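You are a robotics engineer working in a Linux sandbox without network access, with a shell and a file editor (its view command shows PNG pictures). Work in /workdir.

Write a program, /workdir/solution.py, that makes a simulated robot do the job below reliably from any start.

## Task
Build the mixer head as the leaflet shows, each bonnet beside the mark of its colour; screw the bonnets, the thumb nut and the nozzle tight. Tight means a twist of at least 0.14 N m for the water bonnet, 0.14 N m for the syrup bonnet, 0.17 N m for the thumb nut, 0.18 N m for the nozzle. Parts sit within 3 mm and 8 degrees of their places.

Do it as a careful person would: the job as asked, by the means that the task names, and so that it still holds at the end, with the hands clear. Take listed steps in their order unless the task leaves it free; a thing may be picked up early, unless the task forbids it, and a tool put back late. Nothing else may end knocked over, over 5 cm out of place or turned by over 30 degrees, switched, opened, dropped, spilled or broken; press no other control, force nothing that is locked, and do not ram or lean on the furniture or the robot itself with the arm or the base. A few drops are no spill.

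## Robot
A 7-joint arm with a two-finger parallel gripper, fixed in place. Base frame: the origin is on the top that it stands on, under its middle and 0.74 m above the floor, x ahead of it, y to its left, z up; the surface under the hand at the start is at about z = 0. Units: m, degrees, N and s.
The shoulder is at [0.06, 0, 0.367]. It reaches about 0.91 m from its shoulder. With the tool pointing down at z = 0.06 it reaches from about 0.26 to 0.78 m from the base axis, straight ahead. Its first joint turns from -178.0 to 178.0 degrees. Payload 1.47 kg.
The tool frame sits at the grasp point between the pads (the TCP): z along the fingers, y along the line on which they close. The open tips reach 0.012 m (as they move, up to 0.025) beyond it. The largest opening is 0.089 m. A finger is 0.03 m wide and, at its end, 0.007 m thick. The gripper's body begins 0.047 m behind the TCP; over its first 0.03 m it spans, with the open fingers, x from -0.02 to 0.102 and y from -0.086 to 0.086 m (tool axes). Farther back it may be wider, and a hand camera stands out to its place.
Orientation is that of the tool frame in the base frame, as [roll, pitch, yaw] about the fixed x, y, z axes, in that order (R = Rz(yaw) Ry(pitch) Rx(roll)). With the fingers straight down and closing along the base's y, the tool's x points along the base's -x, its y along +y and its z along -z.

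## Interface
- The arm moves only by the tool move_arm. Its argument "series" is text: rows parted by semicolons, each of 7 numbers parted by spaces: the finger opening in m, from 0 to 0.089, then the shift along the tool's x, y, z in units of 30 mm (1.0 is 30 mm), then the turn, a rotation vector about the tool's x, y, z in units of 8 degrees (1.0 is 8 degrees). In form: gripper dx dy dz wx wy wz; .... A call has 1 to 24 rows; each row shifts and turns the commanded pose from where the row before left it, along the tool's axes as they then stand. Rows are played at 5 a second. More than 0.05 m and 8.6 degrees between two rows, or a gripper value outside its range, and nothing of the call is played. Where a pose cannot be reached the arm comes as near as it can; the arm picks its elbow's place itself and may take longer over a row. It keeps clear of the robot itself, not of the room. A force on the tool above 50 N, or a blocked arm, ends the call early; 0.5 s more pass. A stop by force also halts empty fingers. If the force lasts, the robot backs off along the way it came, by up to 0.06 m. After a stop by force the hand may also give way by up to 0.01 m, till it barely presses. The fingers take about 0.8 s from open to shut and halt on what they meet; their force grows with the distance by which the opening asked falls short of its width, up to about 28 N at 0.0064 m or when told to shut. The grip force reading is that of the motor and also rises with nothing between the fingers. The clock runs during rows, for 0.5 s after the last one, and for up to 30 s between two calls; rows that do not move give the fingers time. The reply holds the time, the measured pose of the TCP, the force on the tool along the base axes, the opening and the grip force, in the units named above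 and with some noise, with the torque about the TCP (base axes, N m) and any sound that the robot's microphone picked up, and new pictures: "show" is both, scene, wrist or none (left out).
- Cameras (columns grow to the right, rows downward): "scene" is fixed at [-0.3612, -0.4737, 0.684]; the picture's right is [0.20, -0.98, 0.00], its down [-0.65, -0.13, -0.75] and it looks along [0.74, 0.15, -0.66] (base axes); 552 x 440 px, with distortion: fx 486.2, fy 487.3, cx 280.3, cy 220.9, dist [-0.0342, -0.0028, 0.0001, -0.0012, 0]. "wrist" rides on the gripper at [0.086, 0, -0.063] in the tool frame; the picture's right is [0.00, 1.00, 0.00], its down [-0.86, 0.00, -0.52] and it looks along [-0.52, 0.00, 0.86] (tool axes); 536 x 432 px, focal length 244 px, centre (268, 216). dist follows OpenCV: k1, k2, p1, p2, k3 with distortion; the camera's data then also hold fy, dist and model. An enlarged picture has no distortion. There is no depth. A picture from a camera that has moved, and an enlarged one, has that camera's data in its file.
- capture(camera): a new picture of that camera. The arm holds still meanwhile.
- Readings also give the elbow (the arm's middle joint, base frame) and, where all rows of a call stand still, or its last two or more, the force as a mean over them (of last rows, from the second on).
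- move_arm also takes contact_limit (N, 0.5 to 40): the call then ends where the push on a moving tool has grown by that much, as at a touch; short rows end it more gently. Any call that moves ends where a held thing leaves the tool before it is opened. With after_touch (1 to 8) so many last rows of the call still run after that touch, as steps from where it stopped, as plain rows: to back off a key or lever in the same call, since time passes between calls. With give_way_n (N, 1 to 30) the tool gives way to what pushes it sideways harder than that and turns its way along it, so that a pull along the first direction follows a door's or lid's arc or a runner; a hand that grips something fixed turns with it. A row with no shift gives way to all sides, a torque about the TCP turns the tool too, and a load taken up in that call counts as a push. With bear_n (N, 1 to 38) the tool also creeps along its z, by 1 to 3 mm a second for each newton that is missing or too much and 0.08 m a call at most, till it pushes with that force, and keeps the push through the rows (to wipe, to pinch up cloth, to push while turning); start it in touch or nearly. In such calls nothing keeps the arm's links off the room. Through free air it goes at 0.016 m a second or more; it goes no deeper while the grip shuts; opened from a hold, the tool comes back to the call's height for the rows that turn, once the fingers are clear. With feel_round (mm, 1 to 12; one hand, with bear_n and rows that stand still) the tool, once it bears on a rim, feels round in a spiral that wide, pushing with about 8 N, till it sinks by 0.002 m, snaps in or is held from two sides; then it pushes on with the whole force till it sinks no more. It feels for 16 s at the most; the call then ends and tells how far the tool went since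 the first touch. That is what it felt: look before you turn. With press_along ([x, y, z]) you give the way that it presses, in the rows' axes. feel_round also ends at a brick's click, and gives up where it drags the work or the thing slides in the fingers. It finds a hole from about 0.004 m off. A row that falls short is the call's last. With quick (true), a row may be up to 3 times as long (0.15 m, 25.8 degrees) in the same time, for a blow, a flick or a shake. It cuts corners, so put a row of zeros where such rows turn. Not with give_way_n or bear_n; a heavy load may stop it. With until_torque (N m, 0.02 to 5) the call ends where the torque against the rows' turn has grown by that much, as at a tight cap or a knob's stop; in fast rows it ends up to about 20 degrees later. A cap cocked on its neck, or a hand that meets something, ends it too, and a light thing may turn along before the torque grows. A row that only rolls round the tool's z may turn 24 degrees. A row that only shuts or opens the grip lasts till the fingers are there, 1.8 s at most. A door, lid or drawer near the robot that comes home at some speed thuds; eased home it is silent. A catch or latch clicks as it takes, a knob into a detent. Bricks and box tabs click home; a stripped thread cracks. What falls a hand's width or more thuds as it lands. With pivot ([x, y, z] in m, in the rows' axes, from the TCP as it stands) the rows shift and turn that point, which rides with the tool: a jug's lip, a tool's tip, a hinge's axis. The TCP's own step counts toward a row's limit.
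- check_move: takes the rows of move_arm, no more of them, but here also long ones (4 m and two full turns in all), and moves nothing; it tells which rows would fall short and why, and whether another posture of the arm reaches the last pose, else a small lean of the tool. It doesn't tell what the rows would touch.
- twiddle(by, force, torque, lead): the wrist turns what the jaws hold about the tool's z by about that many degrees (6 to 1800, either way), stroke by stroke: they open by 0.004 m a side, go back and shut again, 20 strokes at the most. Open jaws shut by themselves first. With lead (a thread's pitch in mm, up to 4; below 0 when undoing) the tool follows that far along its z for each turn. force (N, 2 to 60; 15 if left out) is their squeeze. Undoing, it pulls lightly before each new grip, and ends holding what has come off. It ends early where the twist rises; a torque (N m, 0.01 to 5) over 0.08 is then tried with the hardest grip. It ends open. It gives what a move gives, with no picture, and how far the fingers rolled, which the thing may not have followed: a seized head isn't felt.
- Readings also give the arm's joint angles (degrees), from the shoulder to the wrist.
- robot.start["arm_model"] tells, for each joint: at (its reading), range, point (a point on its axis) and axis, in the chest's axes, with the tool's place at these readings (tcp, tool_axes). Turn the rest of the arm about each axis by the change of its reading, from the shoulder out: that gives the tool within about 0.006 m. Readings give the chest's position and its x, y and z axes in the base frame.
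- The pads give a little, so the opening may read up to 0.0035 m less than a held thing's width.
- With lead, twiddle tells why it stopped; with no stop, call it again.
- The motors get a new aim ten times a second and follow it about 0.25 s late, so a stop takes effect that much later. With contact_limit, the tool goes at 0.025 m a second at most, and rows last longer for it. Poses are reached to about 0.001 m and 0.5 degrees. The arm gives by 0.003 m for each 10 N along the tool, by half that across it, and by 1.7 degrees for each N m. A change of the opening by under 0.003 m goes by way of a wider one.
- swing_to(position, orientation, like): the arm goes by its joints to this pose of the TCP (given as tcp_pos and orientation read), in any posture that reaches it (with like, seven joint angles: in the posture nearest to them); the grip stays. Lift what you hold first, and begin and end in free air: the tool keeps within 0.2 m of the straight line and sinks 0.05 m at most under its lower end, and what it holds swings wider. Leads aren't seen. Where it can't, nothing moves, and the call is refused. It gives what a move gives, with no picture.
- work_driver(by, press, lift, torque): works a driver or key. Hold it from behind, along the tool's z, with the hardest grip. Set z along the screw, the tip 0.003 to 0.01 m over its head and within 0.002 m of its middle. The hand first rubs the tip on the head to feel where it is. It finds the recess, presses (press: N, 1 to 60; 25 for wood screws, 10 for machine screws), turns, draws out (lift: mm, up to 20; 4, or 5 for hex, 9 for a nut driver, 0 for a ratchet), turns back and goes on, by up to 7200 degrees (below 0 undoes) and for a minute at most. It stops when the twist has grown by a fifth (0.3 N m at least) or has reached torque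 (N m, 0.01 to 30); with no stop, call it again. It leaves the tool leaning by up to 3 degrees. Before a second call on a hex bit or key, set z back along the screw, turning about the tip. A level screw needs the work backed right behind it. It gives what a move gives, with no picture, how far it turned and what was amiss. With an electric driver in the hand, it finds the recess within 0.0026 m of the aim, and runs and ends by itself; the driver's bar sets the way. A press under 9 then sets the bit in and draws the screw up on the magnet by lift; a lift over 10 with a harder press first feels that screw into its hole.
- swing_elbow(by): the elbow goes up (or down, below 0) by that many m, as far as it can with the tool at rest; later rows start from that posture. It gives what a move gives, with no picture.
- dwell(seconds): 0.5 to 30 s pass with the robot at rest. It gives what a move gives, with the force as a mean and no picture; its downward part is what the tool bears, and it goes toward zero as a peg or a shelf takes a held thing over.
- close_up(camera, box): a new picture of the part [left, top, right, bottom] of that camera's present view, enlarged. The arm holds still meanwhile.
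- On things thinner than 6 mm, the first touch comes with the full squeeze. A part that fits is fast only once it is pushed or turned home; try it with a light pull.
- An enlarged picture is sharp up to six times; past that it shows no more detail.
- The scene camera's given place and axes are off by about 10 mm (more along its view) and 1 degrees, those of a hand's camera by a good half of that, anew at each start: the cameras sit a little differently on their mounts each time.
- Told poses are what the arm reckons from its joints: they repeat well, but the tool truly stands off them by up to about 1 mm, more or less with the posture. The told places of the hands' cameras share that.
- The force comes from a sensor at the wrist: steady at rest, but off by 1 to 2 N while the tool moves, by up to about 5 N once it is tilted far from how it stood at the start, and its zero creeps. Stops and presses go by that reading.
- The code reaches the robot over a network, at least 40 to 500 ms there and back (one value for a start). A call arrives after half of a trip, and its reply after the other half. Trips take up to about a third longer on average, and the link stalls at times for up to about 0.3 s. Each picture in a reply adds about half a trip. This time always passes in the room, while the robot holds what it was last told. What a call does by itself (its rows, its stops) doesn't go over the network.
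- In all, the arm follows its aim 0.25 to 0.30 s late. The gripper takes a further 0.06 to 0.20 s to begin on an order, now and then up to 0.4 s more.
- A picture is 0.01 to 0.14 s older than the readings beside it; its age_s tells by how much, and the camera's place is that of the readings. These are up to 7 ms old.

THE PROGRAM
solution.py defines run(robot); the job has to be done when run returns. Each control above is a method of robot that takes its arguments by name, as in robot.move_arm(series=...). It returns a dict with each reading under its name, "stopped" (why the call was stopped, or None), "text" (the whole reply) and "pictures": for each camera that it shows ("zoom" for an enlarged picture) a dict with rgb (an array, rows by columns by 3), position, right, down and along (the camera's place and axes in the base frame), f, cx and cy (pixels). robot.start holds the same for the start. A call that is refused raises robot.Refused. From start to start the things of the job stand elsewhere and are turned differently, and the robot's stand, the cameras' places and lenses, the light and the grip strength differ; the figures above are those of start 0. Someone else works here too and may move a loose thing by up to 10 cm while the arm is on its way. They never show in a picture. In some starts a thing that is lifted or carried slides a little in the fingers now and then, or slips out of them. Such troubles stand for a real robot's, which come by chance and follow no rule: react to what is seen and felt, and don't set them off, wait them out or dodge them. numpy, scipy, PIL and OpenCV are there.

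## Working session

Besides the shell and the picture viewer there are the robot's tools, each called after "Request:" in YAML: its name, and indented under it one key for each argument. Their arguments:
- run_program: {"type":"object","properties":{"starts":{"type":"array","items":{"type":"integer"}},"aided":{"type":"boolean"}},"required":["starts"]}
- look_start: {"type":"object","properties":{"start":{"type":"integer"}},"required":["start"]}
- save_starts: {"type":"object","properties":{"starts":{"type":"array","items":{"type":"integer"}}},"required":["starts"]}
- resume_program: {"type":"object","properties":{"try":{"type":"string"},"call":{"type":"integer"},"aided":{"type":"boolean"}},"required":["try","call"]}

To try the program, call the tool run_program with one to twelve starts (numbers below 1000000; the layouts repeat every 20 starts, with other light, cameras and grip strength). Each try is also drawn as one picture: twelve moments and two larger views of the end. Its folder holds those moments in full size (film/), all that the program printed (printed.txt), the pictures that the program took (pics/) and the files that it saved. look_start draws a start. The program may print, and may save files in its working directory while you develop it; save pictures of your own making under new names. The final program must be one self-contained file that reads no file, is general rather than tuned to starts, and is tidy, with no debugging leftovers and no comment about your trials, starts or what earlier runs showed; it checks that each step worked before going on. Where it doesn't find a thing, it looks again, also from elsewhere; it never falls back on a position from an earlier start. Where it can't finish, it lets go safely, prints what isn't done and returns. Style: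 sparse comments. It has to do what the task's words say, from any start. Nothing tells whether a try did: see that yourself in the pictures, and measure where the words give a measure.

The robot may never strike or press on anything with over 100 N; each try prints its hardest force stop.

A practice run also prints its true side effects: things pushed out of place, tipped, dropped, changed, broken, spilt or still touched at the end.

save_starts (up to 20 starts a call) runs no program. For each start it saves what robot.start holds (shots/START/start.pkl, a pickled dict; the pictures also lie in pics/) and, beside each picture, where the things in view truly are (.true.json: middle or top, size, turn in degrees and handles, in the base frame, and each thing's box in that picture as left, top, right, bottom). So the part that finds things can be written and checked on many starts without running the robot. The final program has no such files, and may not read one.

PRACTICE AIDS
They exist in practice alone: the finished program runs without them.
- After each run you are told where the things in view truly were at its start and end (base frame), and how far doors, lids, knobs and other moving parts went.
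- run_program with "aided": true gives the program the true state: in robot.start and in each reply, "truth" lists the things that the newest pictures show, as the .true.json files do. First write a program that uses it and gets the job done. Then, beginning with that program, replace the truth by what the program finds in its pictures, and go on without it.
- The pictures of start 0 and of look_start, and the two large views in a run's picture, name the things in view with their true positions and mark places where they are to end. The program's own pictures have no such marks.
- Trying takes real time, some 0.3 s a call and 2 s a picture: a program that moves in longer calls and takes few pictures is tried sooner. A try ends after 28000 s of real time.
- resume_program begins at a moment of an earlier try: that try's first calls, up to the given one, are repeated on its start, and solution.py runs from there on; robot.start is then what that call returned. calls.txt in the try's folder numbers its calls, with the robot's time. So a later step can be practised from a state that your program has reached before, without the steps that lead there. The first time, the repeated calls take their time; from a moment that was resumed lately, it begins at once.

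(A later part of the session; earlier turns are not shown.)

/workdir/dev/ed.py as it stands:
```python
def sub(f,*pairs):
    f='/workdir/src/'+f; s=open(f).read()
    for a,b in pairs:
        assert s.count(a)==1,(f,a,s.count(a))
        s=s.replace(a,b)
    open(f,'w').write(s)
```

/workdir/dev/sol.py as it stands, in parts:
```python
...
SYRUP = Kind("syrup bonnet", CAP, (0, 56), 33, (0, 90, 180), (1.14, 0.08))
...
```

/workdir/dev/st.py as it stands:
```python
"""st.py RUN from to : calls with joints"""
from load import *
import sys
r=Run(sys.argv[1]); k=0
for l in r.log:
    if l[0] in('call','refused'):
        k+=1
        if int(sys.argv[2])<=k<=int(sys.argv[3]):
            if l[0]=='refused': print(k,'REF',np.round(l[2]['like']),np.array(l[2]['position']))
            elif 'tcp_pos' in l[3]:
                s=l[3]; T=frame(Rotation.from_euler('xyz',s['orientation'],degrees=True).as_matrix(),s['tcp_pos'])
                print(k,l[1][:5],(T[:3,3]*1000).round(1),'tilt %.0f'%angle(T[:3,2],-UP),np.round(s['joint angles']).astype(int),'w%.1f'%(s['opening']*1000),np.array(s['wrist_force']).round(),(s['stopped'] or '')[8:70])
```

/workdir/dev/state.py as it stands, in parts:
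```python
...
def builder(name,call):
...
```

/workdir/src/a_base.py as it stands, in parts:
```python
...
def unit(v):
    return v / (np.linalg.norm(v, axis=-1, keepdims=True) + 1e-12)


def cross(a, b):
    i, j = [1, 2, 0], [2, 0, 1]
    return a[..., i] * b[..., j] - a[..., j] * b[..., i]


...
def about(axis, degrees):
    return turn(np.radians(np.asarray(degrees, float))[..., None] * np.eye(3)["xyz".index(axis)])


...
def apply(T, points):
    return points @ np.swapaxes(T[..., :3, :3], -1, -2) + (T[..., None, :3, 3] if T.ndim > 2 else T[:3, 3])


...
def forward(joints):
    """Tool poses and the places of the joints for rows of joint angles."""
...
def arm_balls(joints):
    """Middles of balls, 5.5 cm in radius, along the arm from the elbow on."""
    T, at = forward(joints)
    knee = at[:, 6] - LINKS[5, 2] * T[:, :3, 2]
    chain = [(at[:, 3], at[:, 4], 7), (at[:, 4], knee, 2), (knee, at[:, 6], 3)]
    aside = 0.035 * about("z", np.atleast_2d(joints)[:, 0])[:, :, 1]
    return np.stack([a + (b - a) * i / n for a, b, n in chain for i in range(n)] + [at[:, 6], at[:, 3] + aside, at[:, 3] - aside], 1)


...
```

```bash
cd /workdir && cat src/c_view.py src/d_body.py src/g_find.py
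```

```text
# ---------------------------------------------------------------- pictures and edge fitting

def camera_pose(picture):
    axes = np.array([picture["right"], picture["down"], picture["along"]]).T
    return frame(Rotation.from_matrix(axes).as_matrix(), picture["position"])


def nudge(change):
    return frame(turn(change[3:]), change[:3])


class Lens:
    """A pinhole camera at a pose."""

    def __init__(self, pose, f, middle, size):
        self.pose, self.f, self.middle, self.size = pose, f, np.array(middle, float), np.array(size)

    @property
    def eye(self):
        return self.pose[:3, 3]

    def project(self, points):
        p = (points - self.eye) @ self.pose[:3, :3]
        return self.middle + self.f * p[..., :2] / np.maximum(p[..., 2:], 1e-3)

    def normals(self, points, tangents):
        pixels = self.project(points)
        along = unit(self.project(points + 1e-5 * tangents) - pixels)
        return pixels, along[:, ::-1] * [1, -1]

    def inside(self, pixels, border=3):
        return ((pixels >= border) & (pixels < self.size - border)).all(-1)

    def onto(self, pixels, height):
        """Where the pixels' rays meet a level plane."""
        rays = (pixels - self.middle) / self.f @ self.pose[:3, :2].T + self.pose[:3, 2]
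        return self.eye + rays * (height - self.eye[2]) / np.minimum(rays[..., 2:], -1e-3)

    def pixel(self, point):
        """The size of a pixel at a point."""
        return ((point - self.eye) @ self.pose[:3, 2]) / self.f


def sample(image, pixels):
    uv = np.asarray(pixels, np.float32).reshape(-1, 2)
    padded = np.zeros((-(-len(uv) // 1024) * 1024, 2), np.float32)
    padded[:len(uv)] = uv
    values = cv2.remap(image, padded.reshape(-1, 1024, 2), None, cv2.INTER_LINEAR, borderMode=cv2.BORDER_REPLICATE)
    return values.reshape(len(padded), -1)[:len(uv)].reshape(np.shape(pixels)[:-1] + image.shape[2:])


class View(Lens):
    def __init__(self, picture, mount=np.eye(4), hand=()):
        self.rgb, self.told, self.hand = picture["rgb"], camera_pose(picture), hand
        super().__init__(self.told @ mount, picture["f"], (picture["cx"], picture["cy"]), self.rgb.shape[1::-1])
        self.image = cv2.GaussianBlur(self.rgb.astype(np.float32), (0, 0), 0.8)

    def contrast(self, pixels, normals, reach):
        """The colour step at each half pixel across the expected edges."""
        offsets = span(-reach - 1, reach + 1, 0.5)
        across = pixels[:, None] + offsets[:, None] * normals[:, None]
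        colours = np.mean([sample(self.image, across + side * normals[:, None, ::-1] * [1, -1])
                           for side in (-1.5, 0, 1.5)], 0)
        return offsets[1:-1], np.linalg.norm(colours[:, 2:] - colours[:, :-2], axis=2)

    def edges(self, points, tangents, reach):
        """The nearest clear edge for each outline point: its pixel, its normal and a weight."""
        pixels, normals = self.normals(points, tangents)
        offsets, step = self.contrast(pixels, normals, reach)
        peak = (step[:, 1:-1] >= step[:, 2:]) & (step[:, 1:-1] > step[:, :-2])
        merit = peak * np.sqrt(step[:, 1:-1]) * np.exp(-0.5 * (offsets[1:-1] / (0.6 * reach)) ** 2)
        i, j = np.arange(len(step)), merit.argmax(1) + 1
        before, top, after = step[i, j - 1], step[i, j], step[i, j + 1]
        offset = offsets[j] + 0.25 * np.clip((before - after) / (before - 2 * top + after - 1e-9), -1, 1)
        weight = np.clip((top - 2) / 8, 0, 1) * self.inside(pixels) * peak.any(1)
        return pixels + offset[:, None] * normals, normals, weight


def ring(x, y, z, radius, count=32):
    """Points and tangents round a level circle."""
    a = (np.arange(count) + 0.5) * 2 * np.pi / count
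    return np.stack([x + radius * np.cos(a), y + radius * np.sin(a), z + 0 * a, -np.sin(a), np.cos(a), 0 * a], 1)


def stroke(a, b, step):
    a, b = np.array(a, float), np.array(b, float)
    count = int(np.linalg.norm(b - a) / step) + 1
    points = a + (np.arange(count)[:, None] + 0.7) / (count + 0.4) * (b - a)
    return np.hstack([points, np.tile(unit(b - a), (count, 1))])


def rectangle(x, y, z, half_x, half_y, step, corner=0):
    sides = [((x - half_x + corner, y + s * half_y, z), (x + half_x - corner, y + s * half_y, z)) for s in (-1, 1)]
    sides += [((x + s * half_x, y - half_y + corner, z), (x + s * half_x, y + half_y - corner, z)) for s in (-1, 1)]
    return np.vstack([stroke(a, b, step) for a, b in sides])


def in_metres(*curves):
    return np.vstack(curves) * [MM, MM, MM, 1, 1, 1]


def placed(T, curve):
    return apply(T, curve[:, :3]), curve[:, 3:] @ T[:3, :3].T


def hidden(points, eye, solids):
    """Which points lie behind one of the solids."""
    covered = np.zeros(len(points), bool)
    rays, far = unit(eye - points), np.linalg.norm(eye - points, axis=1)
    for solid in solids:
        radius = np.linalg.norm(solid.half)
        mid = ((solid.pose[:3, 3] - points) * rays).sum(1)
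        near = np.linalg.norm(points + mid[:, None] * rays - solid.pose[:3, 3], axis=1) < radius
        near = np.flatnonzero(near & (mid > -radius) & ~covered)
        if len(near):
            depth = np.clip(mid[near, None] + radius * np.linspace(-1, 1, 25), 2 * MM, far[near, None])
            covered[near] = solid.distance(points[near, None] + depth[..., None] * rays[near, None]).min(1) < -0.4 * MM
    return covered


def solve(residuals, x, scale, rounds=3):
    """Robust Gauss-Newton; residuals(x) gives the measured terms and the prior terms."""
    measured, prior = residuals(x)
    base = np.r_[measured, prior]
    J = np.array([(np.concatenate(residuals(x + d)) - base) / 1e-6 for d in np.eye(len(x)) * 1e-6]).T
    step = np.zeros(len(x))
    for _ in range(rounds):
        weight = np.r_[1 / (1 + ((base + J @ step)[:len(measured)] / scale) ** 2), np.ones(len(prior))]
        step = -np.linalg.solve(J.T @ (J * weight[:, None]), J.T @ (base * weight))
    return x + step


# ---------------------------------------------------------------- the valve body (mm; x toward SYRUP, y toward the posts)

DECK, SOCKET_TOP, BOSS_TOP, POST_TOP, STUD_TOP = 40.0, 50.0, 52.0, 80.0, 90.0
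LABEL = (66.0, 15.75, 19.95, 11.9)
SOCKET, BOSS, POST = (66.0, -20.0), (0.0, -24.0), (24.0, 40.0)
BODY_EDGES = in_metres(*[rectangle(s * LABEL[0], LABEL[1], DECK + 0.45, *LABEL[2:], 2.7) for s in (-1, 1)],
                       *[ring(s * SOCKET[0], SOCKET[1], SOCKET_TOP - 0.1, 9.5) for s in (-1, 1)],
                       ring(*BOSS, BOSS_TOP - 0.2, 7.9), ring(*BOSS, BOSS_TOP - 0.2, 20.75))
LABEL_MIDDLES = np.array([[-LABEL[0], LABEL[1], DECK], [LABEL[0], LABEL[1], DECK]]) * MM


def body_solids(T):
    return [block(T, (-92, 92), (-60, 60), (0, DECK)), block(T, (-103, 103), (-70, 70), (0, 6)),
            block(T, (-127, 127), (-13, 13), (0, 9)), drum(T, *BOSS, 21, DECK, BOSS_TOP),
            drum(T, 0, POST[1], 3, DECK, STUD_TOP),
            *[drum(T, s * SOCKET[0], SOCKET[1], 12.5, DECK, SOCKET_TOP) for s in (-1, 1)],
            *[drum(T, s * POST[0], POST[1], 5, DECK, POST_TOP) for s in (-1, 1)]]


def blobs(mask, least):
    count, _, stats, middles = cv2.connectedComponentsWithStats(mask.astype(np.uint8))
    keep = np.flatnonzero(stats[:, 4] >= least)
    return middles[keep[keep > 0]], stats[keep[keep > 0]]


def find_labels(view):
    """The pixels of the blue and the red label with a plain deck round them, and the body's pose; or None."""
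    r, g, b = np.moveaxis(view.image + 4, -1, 0)
    size = max(3, int(view.f / 120) | 1)
    found = [], []
    for strength in (1.0, 1.25, 1.6):
        masks = (b > 1.08 * strength * r) & (b > g), (r > 1.4 * strength * g) & (b > 0.7 * g)
        for spots, mask in zip(found, masks):
            middles, stats = blobs(cv2.morphologyEx(mask.astype(np.uint8), cv2.MORPH_CLOSE, np.ones((size, size))), 20)
            corners = [view.onto(middles + step, DECK * MM) for step in ((0, 0), (1, 0), (0, 1))]
            area = stats[:, 4] * np.abs(cross(corners[1] - corners[0], corners[2] - corners[0])[:, 2])
            misfit = np.abs(np.log(area / (4 * LABEL[2] * LABEL[3] * MM * MM) + 1e-9))
            spots += [spot for spot in zip(middles, corners[0], misfit) if spot[2] < 0.7]
    plain = np.vstack([grid(span(-80, 80, 13), [-52], [DECK]), grid([-35, 35], span(-38, 12, 8), [DECK]),
                       grid([-78, -57, 57, 78], [40, 50], [DECK])]) * MM
    best, choice = 0.5, None
    for blue_pixel, blue, blue_misfit in found[0]:
        for red_pixel, red, red_misfit in found[1]:
            if abs(np.linalg.norm(red - blue) / MM - 2 * LABEL[0]) < 12:
                T = flat(*(red + blue)[:2] / 2, heading(red - blue)) @ flat(0, -LABEL[1] * MM)
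                colours = sample(view.image, view.project(apply(T, plain))) + 4
                usual = np.median(colours, 0)
                merit = np.mean(np.abs(np.log(colours / usual)).max(1) < 0.15) * (usual[0] > usual[2] > 50)
                merit -= 0.2 * (blue_misfit + red_misfit)
                if merit > best:
                    best, choice = merit, (np.array([blue_pixel, red_pixel]), T)
    return choice


def fit_mount(views, labels, body):
    """The hand camera's true seat and the body's pose, from views of the body from several sides."""
    def settle(x):
        for view in views:
            view.pose = view.told @ nudge(x[:6])
        return body @ flat(x[6], x[7], np.degrees(x[8]))

    def prior(x):
        return np.r_[x[:3] / 0.005, x[3:6] / 0.01]

    def by_labels(x):
        T = settle(x)
        return np.concatenate([(v.project(apply(T, LABEL_MIDDLES)) - u).ravel() for v, u in zip(views, labels)]), prior(x)

    def by_edges(x):
        points = apply(settle(x), BODY_EDGES[:, :3])
        return np.concatenate([((v.project(points) - u) * n).sum(1) * w for v, (u, n, w) in zip(views, seen)]), prior(x)

    x = np.zeros(9)
    for scale in (50, 5, 2):
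        x = solve(by_labels, x, scale)
    for reach in (6, 4, 3, 2):
        T = settle(x)
        seen = [view.edges(*placed(T, BODY_EDGES), reach) for view in views]
        x = solve(by_edges, x, 0.2 * reach)
    misses = np.abs(by_edges(x)[0])
    return nudge(x[:6]), settle(x), np.median(misses[misses > 0])


# ---------------------------------------------------------------- finding things in pictures

GRAIN, FINE = 0.0007, 0.00035


def blur(image, sigma):
    if sigma < 6:
        return cv2.GaussianBlur(image, (0, 0), sigma)
    small = cv2.resize(image, None, fx=0.25, fy=0.25, interpolation=cv2.INTER_AREA)
    return cv2.resize(cv2.GaussianBlur(small, (0, 0), sigma / 4), image.shape[1::-1])


def edge_flow(logs):
    """Edges as vectors at twice their angle, of about unit length where they are clear."""
    gx, gy = (cv2.Sobel(logs, -1, 1 - i, i) / 8 for i in (0, 1))
    xx, xy, yy = (gx * gx).sum(2), (gx * gy).sum(2), (gy * gy).sum(2)
    return np.dstack([xx - yy, 2 * xy]) / (xx + yy + max(0.022 ** 2, 6 * np.median(xx + yy)))[..., None]


def doubled(normals):
    return np.stack([normals[:, 0] ** 2 - normals[:, 1] ** 2, 2 * normals[:, 0] * normals[:, 1]], 1)


class Cues(Lens):
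    """A view at a set grain, as maps of its edges and of where each sort of part may be; the screen may hide some of it."""

    def __init__(self, view, point, grain=GRAIN, screen=()):
        size = np.round(view.size * min(1, view.pixel(point) / grain)).astype(int)
        scale = size[0] / view.size[0]
        super().__init__(view.pose, view.f * scale, (view.middle + 0.5) * size / view.size - 0.5, size)
        rgb = blur(cv2.resize(view.rgb.astype(np.float32), size.tolist(), interpolation=cv2.INTER_AREA), 0.7)
        self.view, self.grain, self.screen, self.maps, logs = view, grain, screen, {}, np.log(rgb + 8)
        self.flow = edge_flow(np.log(rgb + 20))
        self.busy, self.open = np.linalg.norm(self.flow, axis=2), np.pad(np.ones(size[::-1] - 4, np.uint8), 2)
        self.chroma = logs[..., ::2] - logs[..., 1:2] - np.float32([0.025, -0.065])
        self.dark = np.clip((np.percentile(logs[..., 1], 85) - logs.max(2) - 0.6) / 0.4, 0, 1)
        self.mask(view.hand)

    def tint(self, kind):
        strength = np.linalg.norm(kind.colour)
        way = kind.colour / strength if strength > 0.2 else np.array([0, 1])
        off = (self.chroma - kind.colour) @ np.array([way / max(0.33 * strength, 0.16), way[::-1] * [1, -1] / (0.1 + 0.07 * strength)]).T
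        like = np.exp(-0.5 * (off ** 2).sum(2))
        if kind is COIL:
            return np.maximum(like, self.dark * np.exp(-0.5 * (self.chroma ** 2).sum(2) / 0.2 ** 2))
        if kind is SPRING:
            return like * blur(self.busy, 1.2 * GRAIN / self.grain)
        return like * (self.dark if kind is DIFFUSER else 1 - 0.7 * self.dark if kind in (SLEEVE, YOKE) else 1)

    def paint(self, corners, value):
        pixels = np.clip(self.project(corners), -9999, 9999)
        cv2.fillConvexPoly(self.open, cv2.convexHull(np.round(pixels).astype(np.int32)), value)
        self.maps = {}

    def mask(self, solids):
        """Takes known things out of the picture; the plain top of a wide, low one stays in."""
        for solid in sorted(solids, key=lambda solid: solid.top):
            corners = solid.corners(1.5 * MM)
            if ((corners - self.eye) @ self.pose[:3, 2]).min() > 0:
                self.paint(corners, 0)
                if solid.top < 0.045 and solid.half[:2].min() > 0.05 and solid.half[0] < 0.12:
                    self.paint(apply(solid.pose, grid((-1, 1), (-1, 1), [1]) * (solid.half - [0.005, 0.005, 0])), 1)

    def layers(self, kind):
        if kind not in self.maps:
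            self.maps[kind] = np.dstack([blur(self.flow, 0.6), self.tint(kind), self.open]).astype(np.float32) * self.open[..., None]
        return self.maps[kind]

    def promise(self, kind):
        """A map that is high at the middle of such a part."""
        layers, size = self.layers(kind), np.clip(kind.shape.radius * 0.7, 0.006, 0.018) / GRAIN
        strength = np.linalg.norm(layers[..., :2], axis=2)
        flow, tint = blur(layers[..., :2] * strength[..., None], size), blur(layers[..., 2], 0.7 * size)
        lumps = blur(strength ** 2, size) - np.linalg.norm(flow, axis=2)
        return lumps * tint * (1 if kind in PLAIN else np.maximum(tint - blur(tint, 2 * size), 0.05 * tint))

    def match(self, kind, R, middles):
        """For a part turned by R with its middle at each of the points, which are near one another: means of the
        edges along its outline and of its colour inside and outside, each with the share of it that is in view."""
        shape, centre = kind.shape, middles.mean(0)
        pose, layers = frame(R, centre - R @ shape.middle), self.layers(kind)
        points, tangents = placed(pose, shape.outline(pose, self.eye, max(shape.radius, shape.height / 2) / 5, True))
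        pixels, normals = self.normals(points, tangents)
        border = cv2.convexHull(self.project(apply(pose, shape.hull)).astype(np.float32))[:, 0]
        border += 4 * GRAIN / self.grain * unit(border - border.mean(0))
        flesh = apply(pose, kind.flesh)
        groups = pixels, self.project(flesh), border
        group = np.repeat(np.arange(3), [len(members) for members in groups])
        share = np.eye(3)[group] / np.bincount(group, minlength=3).clip(1)
        share[:-len(border)] *= ~hidden(np.vstack([points, flesh]), self.eye, self.screen)[:, None]
        weights = np.zeros((len(group), 4, 2, 3), np.float32)
        weights[:len(pixels), :2, 0, 0] = doubled(normals) * share[:len(pixels), :1]
        weights[:, 2, 0, 1:], weights[:, 3, 1] = share[:, 1:], share
        spots, shifts = (np.float32(p).view(np.complex64) for p in (np.vstack(groups), self.project(middles) - self.project(centre)))
        values = cv2.remap(layers, (spots.T + shifts)[..., None].view(np.float32), None, cv2.INTER_LINEAR)
        return (values.reshape(len(middles), -1) @ weights.reshape(-1, 6)).T.reshape(2, 3, -1)


def merit(kind, R, middles, cues):
    sums, shares = np.sum([cue.match(kind, R, middles) for cue in cues], 0)
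    edges, inside, outside = (sums + [[0], [0], [0.15]]) / (shares + 0.15)
    if kind is SPRING:
        return 0.6 * edges + 0.6 * (inside - outside)
    return edges * np.minimum(inside + 0.4, 1) + (0.3 * (inside - outside) if kind not in PLAIN else 0)


def watchers(cues, point, radius, solids, least=0.5):
    """The views that show the place best."""
    box = point + grid((-radius, 0, radius), (-radius, 0, radius), [0])
    shares = np.array([cue.inside(cue.project(box)).mean() for cue in cues])
    for i in np.flatnonzero(shares > 0.5):
        shares[i] -= hidden(box, cues[i].eye, [*solids, *cues[i].view.hand]).mean()
    return [cues[i] for i in np.argsort(-shares, kind="stable")[:3] if shares[i] > max(least, shares.max() - 0.25)]


def best_pose(kind, cues, options):
    """The best merit and pose among options, each a turn with points for the part's middle."""
    best = -np.inf, None
    for R, middles in options:
        merits = merit(kind, R, middles, cues)
        if merits.max() > best[0]:
            best = merits.max(), frame(R, middles[merits.argmax()] - R @ kind.shape.middle)
    return best


def climb(kind, cues, pose, axes, shifts, spins, scales=(1, 1, 0.5, 0.25)):
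    """Searches round a pose in ever finer steps, by up to so many mm along and degrees about the axes."""
    for scale in scales:
        steps = grid(*[np.linspace(-d, d, 2 * int(np.ceil(d / 2)) + 1) * scale * MM for d in shifts])
        turns = turn(np.radians(grid(*[np.linspace(-w, w, 2 * int(np.ceil(w / 6)) + 1) * scale for w in spins])) @ axes.T)
        middles = apply(pose, kind.shape.middle) + steps @ axes.T
        score, pose = best_pose(kind, cues, [(R @ pose[:3, :3], middles) for R in turns])
    return score, pose


def slipped(kind, cues, pose, axes, pivot):
    """The best merit and pose of a part that has swung about the axes' y and slid along their z; the less the likelier."""
    options, steps = [], grid([0], (-0.5, 0, 0.5), span(-2, 2, 0.5))
    for swing, rise in grid(span(-45, 45, 3), span(-16, 12, 4)):
        R = turn(np.radians(swing) * axes[:, 1])
        middles = pivot + R @ (apply(pose, kind.shape.middle) - pivot) + (steps + UP * rise) @ axes.T * MM
        score, option = best_pose(kind, cues, [(R @ pose[:3, :3], middles)])
        options.append((score - 0.004 * abs(swing) - 0.008 * abs(rise), option))
    score, pose = max(options, key=lambda entry: entry[0])
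    return score, climb(kind, cues, pose, axes, (0.4, 0.3, 0.4), (0, 1.5, 0), (1, 0.5))[1]


def top_view(cues, body, height, xs, ys):
    """Edge flow and darkness of a level plane, on a grid in the body's frame."""
    fine = [span(axis[0] - MM, axis[-1] + MM, MM) for axis in (ys, xs)]
    points = apply(body, grid(*fine, [height])[:, [1, 0, 2]]).reshape(len(fine[0]), len(fine[1]), 3)
    total, weight = 0, 0.3
    for cue in cues:
        pixels = cue.project(points)
        flow = edge_flow(sample(np.log(cue.view.image + 20), cue.view.project(points)))
        shown = cue.inside(pixels)[..., None].astype(np.float32)
        total, weight = total + shown * np.dstack([flow, sample(cue.dark, pixels)]), weight + shown
    return blur(cv2.resize((total / weight).astype(np.float32), (len(xs), len(ys)), interpolation=cv2.INTER_AREA), 0.7)


def find_flat(shape, cues, body, ys, yaws, darkness):
    """The pose of a board or of the leaflet, by its outline and by how much its darkness counts."""
    step = 3 * MM
    n = int(np.hypot(*shape.half) * MM / step) + 4
    xs, ys = np.arange(-0.45 - n * step, 0.45 + n * step, step), np.arange(ys[0] - n * step, ys[1] + n * step, step)
    plane = top_view(cues, body, shape.height, xs, ys)
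    curve = shape.outline(np.eye(4), UP, step)
    curve = curve[curve[:, 2] < shape.height + 2 * MM]
    face = grid(*[np.linspace(-0.8, 0.8, 9) * half * MM for half in shape.half], [0])
    best = -np.inf, None
    for yaw in yaws:
        points, tangents = placed(flat(0, 0, yaw), curve)
        stencil = np.zeros((2 * n + 1, 2 * n + 1, 3), np.float32)
        column, row = np.round(points[:, :2] / step).astype(int).T + n
        stencil[row, column, :2] = -doubled(tangents) / len(curve)
        column, row = np.round(apply(flat(0, 0, yaw), face)[:, :2] / step).astype(int).T + n
        stencil[row, column, 2] = darkness / len(face)
        _, score, _, (column, row) = cv2.minMaxLoc(cv2.matchTemplate(plane, stencil, cv2.TM_CCORR))
        if score > best[0]:
            best = score, body @ flat(xs[column + n], ys[row + n], yaw)
    views = [cue.view for cue in cues]
    return best[0], fit_pose(shape, best[1], views, body_solids(body), np.eye(3), (9, 9, 0.01, 0.01, 0.01, 3), (6, 4, 2.5, 1.5))
```

```bash
cd /workdir/dev && cat > hp.py <<'EOF'
"""arm presses in runs: hp.py 015"""
import sys,glob,pickle,re
for d in sorted(glob.glob('/workdir/runs/%s_start*'%sys.argv[1])):
    log=pickle.load(open(d+'/log.pkl','rb')); k=0; out=[]; last=None
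    for l in log:
        if l[0] in('call','refused'): k+=1
        if l[0]=='call':
            t=l[3].get('text','')
            m=re.search(r'hardest press[^\n]*',t)
            if m and m[0]!=last: out.append((k,m[0][:90])); last=m[0]
            m=re.search(r'[^\n.]*leant[^\n]*',t)
            if m: out.append((k,m[0][:90]))
            s=l[3].get('stopped')
            if s and ('50 N' in s or 'blocked' in s): out.append((k,s[:70]))
    if out: print(d.split('/')[-1],out[:6])
EOF
python3 hp.py 015; python3 hp.py 013; cat ../src/e_shapes.py | sed -n 1,178p | grep -n "def \|class " ; python3 - <<'EOF'
import pickle
s=pickle.load(open('/workdir/shots/0/start.pkl','rb'))
print(s['arm_model'])
EOF
```

```text
015_start107 [(248, 'hardest press of base, trunk or arm so far: 55 N'), (248, 'the forearm leant on something, up to 56 N'), (248, 'stopped in row 10: the arm was blocked (forearm on something outside);')]
015_start109 [(53, 'stopped in row 3: the force on the tool passed its limit at 50 N (the ')]
015_start110 [(238, 'stopped in row 5: the force on the tool passed its limit at 50 N (the '), (241, 'stopped in row 1: the force on the tool passed its limit at 50 N (the ')]
8:class Shape:
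13:    def seen(self, points, eye):
18:    def outline(self, pose, eye, step, marked=False):
25:    def middle(self):
29:class Round(Shape):
32:    def __init__(self, outer, inner=(), marks=()):
49:    def solids(self, pose):
52:    def contains(self, p):
57:    def curves(self, eye, step):
68:class Plate(Shape):
71:    def __init__(self, half_x, half_y, thickness, holes):
77:    def solids(self, pose):
80:    def contains(self, p):
86:    def curves(self, eye, step):
94:class Valve(Shape):
99:    def __init__(self):
106:    def outline(self, pose, eye, step):
115:class Board(Shape):
120:    def __init__(self, half_x, half_y, holes, rails=()):
123:    def solids(self, pose):
127:    def outline(self, pose, eye, step):
133:class Leaflet(Shape):
138:    def solids(self, pose):
141:    def outline(self, pose, eye, step):
146:def showing(shape, pose, view, solids, step):
153:def fit_pose(shape, pose, views, solids, axes, slack, reaches=(1.6, 1.0, 0.6, 0.35)):
158:    def posed(x):
161:    def residuals(x):
{'at': [-53.79, -19.91, 5.0, 139.61, 2.01, 60.27, 129.91], 'range': [[-175.0, 175.0], [-116.0, 118.0], [-175.0, 175.0], [-3.0, 181.0], [-175.0, 175.0], [-95.0, 178.0], [-175.0, 175.0]], 'point': [[0.06, 0.0, 0.0], [0.06, 0.0, 0.0], [0.0011, 0.0805, 0.2755], [0.0338, 0.0435, 0.2933], [0.2514, -0.2122, 0.1906], [0.2514, -0.2122, 0.1906], [0.3002, -0.2704, 0.0936]], 'axis': [[0.0, 0.0, 1.0], [0.8069, 0.5907, 0.0], [-0.2011, 0.2747, 0.9402], [0.7554, 0.6546, -0.0297], [0.5573, -0.6657, -0.4963], [0.767, 0.6417, 0.0007], [0.0003, 0.0008, -1.0]], 'slides': [False, False, False, False, False, False, False], 'tcp': [0.3002, -0.2703, -0.0562], 'tool_axes': [[-1.0, -0.0001, -0.0003], [-0.0001, 1.0, 0.0008], [0.0003, 0.0008, -1.0]]}
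```

View /workdir/runs/015_start107/film.png

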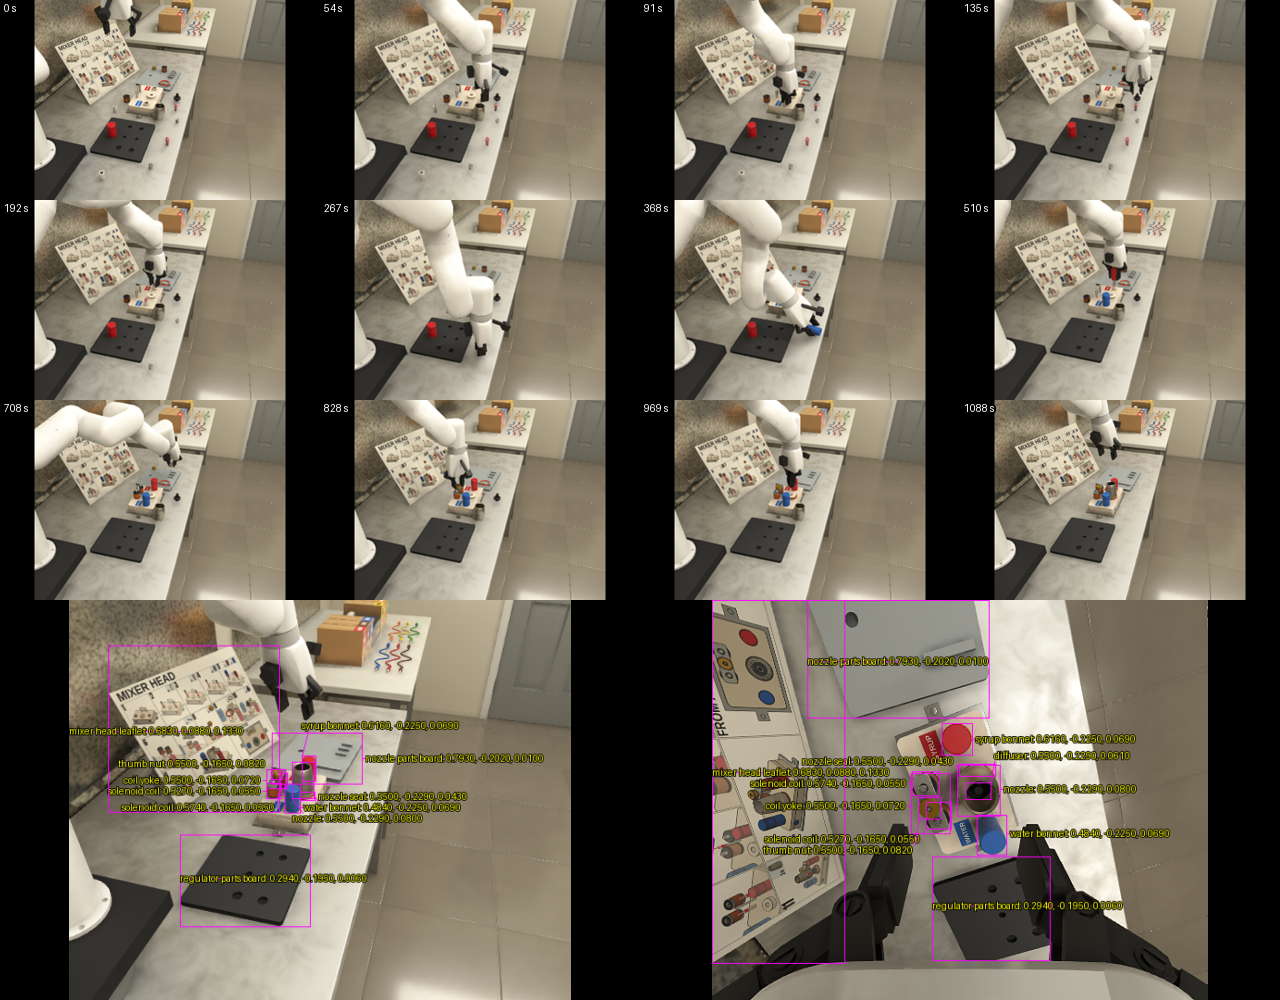

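```bash
cd /workdir/dev && cat > t22.py <<'EOF'
from state import *
r,b,S=builder('015_start107',248)
q=b.arm.joints; T,at=forward(q)
y6=unit(cross(at[0,4]-at[0,3]*0-(at[0,3]+0),T[0,:3,2]))
# joint 6 axis by finite change
q2=q.copy(); q2[5]+=1; R=forward(q2)[0][0,:3,:3]@T[0,:3,:3].T; ax=unit(Rotation.from_matrix(R).as_rotvec())
red=[t for t in b.things if t.kind is SYRUP][0]
top=apply(red.pose,np.array([0,0,.057]))
d=top-at[0,4]
print(q,at[0,4]*1000,'axis6',ax,'top',top*1000,'along axis',d@ax*1000,'radial',np.linalg.norm(d-(d@ax)*ax)*1000)
EOF
OMP_NUM_THREADS=1 python3 t22.py; python3 st.py 015_start107 244 252; ls ../runs/015_start107/film
```

```text
[-18.1  63.3  -2.  120.5  70.  -60.9  22.7] [ 378.86 -118.43  105.08] axis6 [ 1.    0.02 -0.07] top [ 290.95 -148.41   69.  ] along axis -85.52767694909639 radial 51.12215022984919
244 move_ [ 369.6 -374.4  114.6] tilt 61 [-18  51  -3 129  72 -59  18] w43.1 [ 1.  0. -0.] 
245 move_ [ 369.1 -374.5   90.4] tilt 61 [-19  56  -2 126  70 -61  20] w43.1 [1. 0. 0.] 
247 move_ [ 369.8 -374.2   84. ] tilt 61 [-19  57  -2 126  70 -61  21] w43.1 [1. 0. 0.] 
248 move_ [ 379.1 -371.2   53.1] tilt 61 [-18  63  -2 120  70 -61  23] w43.1 [ 1.  0. -0.] in row 10: the arm was blocked (forearm on something outside);
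249 move_ [ 379.1 -371.2   53. ] tilt 61 [-18  63  -2 120  70 -61  23] w43.1 [1. 0. 0.] 
250 move_ [ 378.9 -371.    90.6] tilt 61 [-18  56  -2 125  72 -60  20] w43.1 [ 1. -0. -0.] 
251 move_ [ 378.9 -370.7  139.8] tilt 61 [-17  47  -2 129  74 -58  14] w43.1 [1. 0. 0.] 
252 move_ [ 378.4 -370.7  180.1] tilt 61 [-17  40  -3 131  78 -57   8] w43.1 [ 1. -0.  0.] 
00_0s.png
01_54s.png
02_91s.png
03_135s.png
04_192s.png
05_267s.png
06_368s.png
07_510s.png
08_708s.png
09_828s.png
10_969s.png
11_1088s.png
```

```bash
cd /workdir/dev && python3 - <<'EOF'
from ed import sub
sub('a_base.py',('''    aside = 0.035 * about("z", np.atleast_2d(joints)[:, 0])[:, :, 1]
    return np.stack([a + (b - a) * i / n for a, b, n in chain for i in range(n)] + [at[:, 6], at[:, 3] + aside, at[:, 3] - aside], 1)
''','''    elbow, wrist = 0.035 * about("z", np.atleast_2d(joints)[:, 0])[:, :, 1], unit(cross(T[:, :3, 2], knee - at[:, 4]))
    sides = [(at[:, 3], elbow), (at[:, 4], 0.055 * wrist), (0.82 * at[:, 4] + 0.18 * at[:, 3], 0.04 * wrist)]
    return np.stack([a + (b - a) * i / n for a, b, n in chain for i in range(n)] + [at[:, 6], knee - 0.03 * T[:, :3, 2]]
                    + [middle + sign * aside for middle, aside in sides for sign in (-1, 1)], 1)
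'''))
EOF
OMP_NUM_THREADS=1 python3 t20.py 015; cat ed.py
```

```text
sleeve 49(e0.9 t0 >31 d1.9) . . . 49(e0.6 t0 >32 d1.3) 49(e0.8 t0 >31 d3.5) . 50(e0.5 t0 >32 d2.0) . . . . . . . . 50(e0.5 t0 >32 d0.6) 50(e0.6 t0 >33 d1.9) 50(e0.6 t30 >29 d1.3) . 49(e0.3 t0 >32 d0.4) . 48(e0.3 t30 >32 d0.1) 50(e0.6 t0 >31 d1.6)
piston . . . . 61(e1.2 t0 >36 d3.6) . . . . . . . . . . . . . . . . . . .
spring . . . . . . . . . . . . . . . . . . . . . . . .
bonnet . . . 50(e0.7 t0 >44 d2.8) . . 50(e0.4 t0 >45 d1.6) 50(e0.2 t0 >45 d1.0) . . . 50(e1.2 t60 >45 d2.7) . . 50(e1.0 t30 >45 d1.3) . 53(e0.4 t45 >49 d0.7) 49(e0.4 t45 >48 d0.9) . . 50(e1.6 t60 >45 d2.4) . .
coil . . . . . . . 77(e0.1 t0 >39 d1.5) . . . . . . . 77(e0.5 t15 >39 d1.1) . . . 43(e0.1 t0 >39 d0.6)
yoke . . . . 89(e0.6 t30 >73 d0.5) . . . . .
nut 88(e0.5 t30 >77 d0.4) . 89(e0.5 t13 >79 d2.7) . . . . . .
seal . . 47(e0.2 t0 >41 d1.8) . . . . . .
diffuser 50(e0.7 t0 >40 d0.8) . 50(e0.3 t0 >40 d1.2) 49(e0.0 t0 >40 d0.3) 50(e0.3 t0 >40 d1.3) 50(e0.7 t0 >40 d0.9) . . .
nozzle . . . . . 52(e0.9 t15 >48 d0.6) . . 52(e1.0 t0 >48 d0.9)
161 std [0.34 0.38 0.4  0.38 0.4 ] corr 0.5825887040757068 resid 0.3598059426049451 caught [0.4  0.41 0.46 0.4 ]
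def sub(f,*pairs):
    f='/workdir/src/'+f; s=open(f).read()
    for a,b in pairs:
        assert s.count(a)==1,(f,a,s.count(a))
        s=s.replace(a,b)
    open(f,'w').write(s)
```

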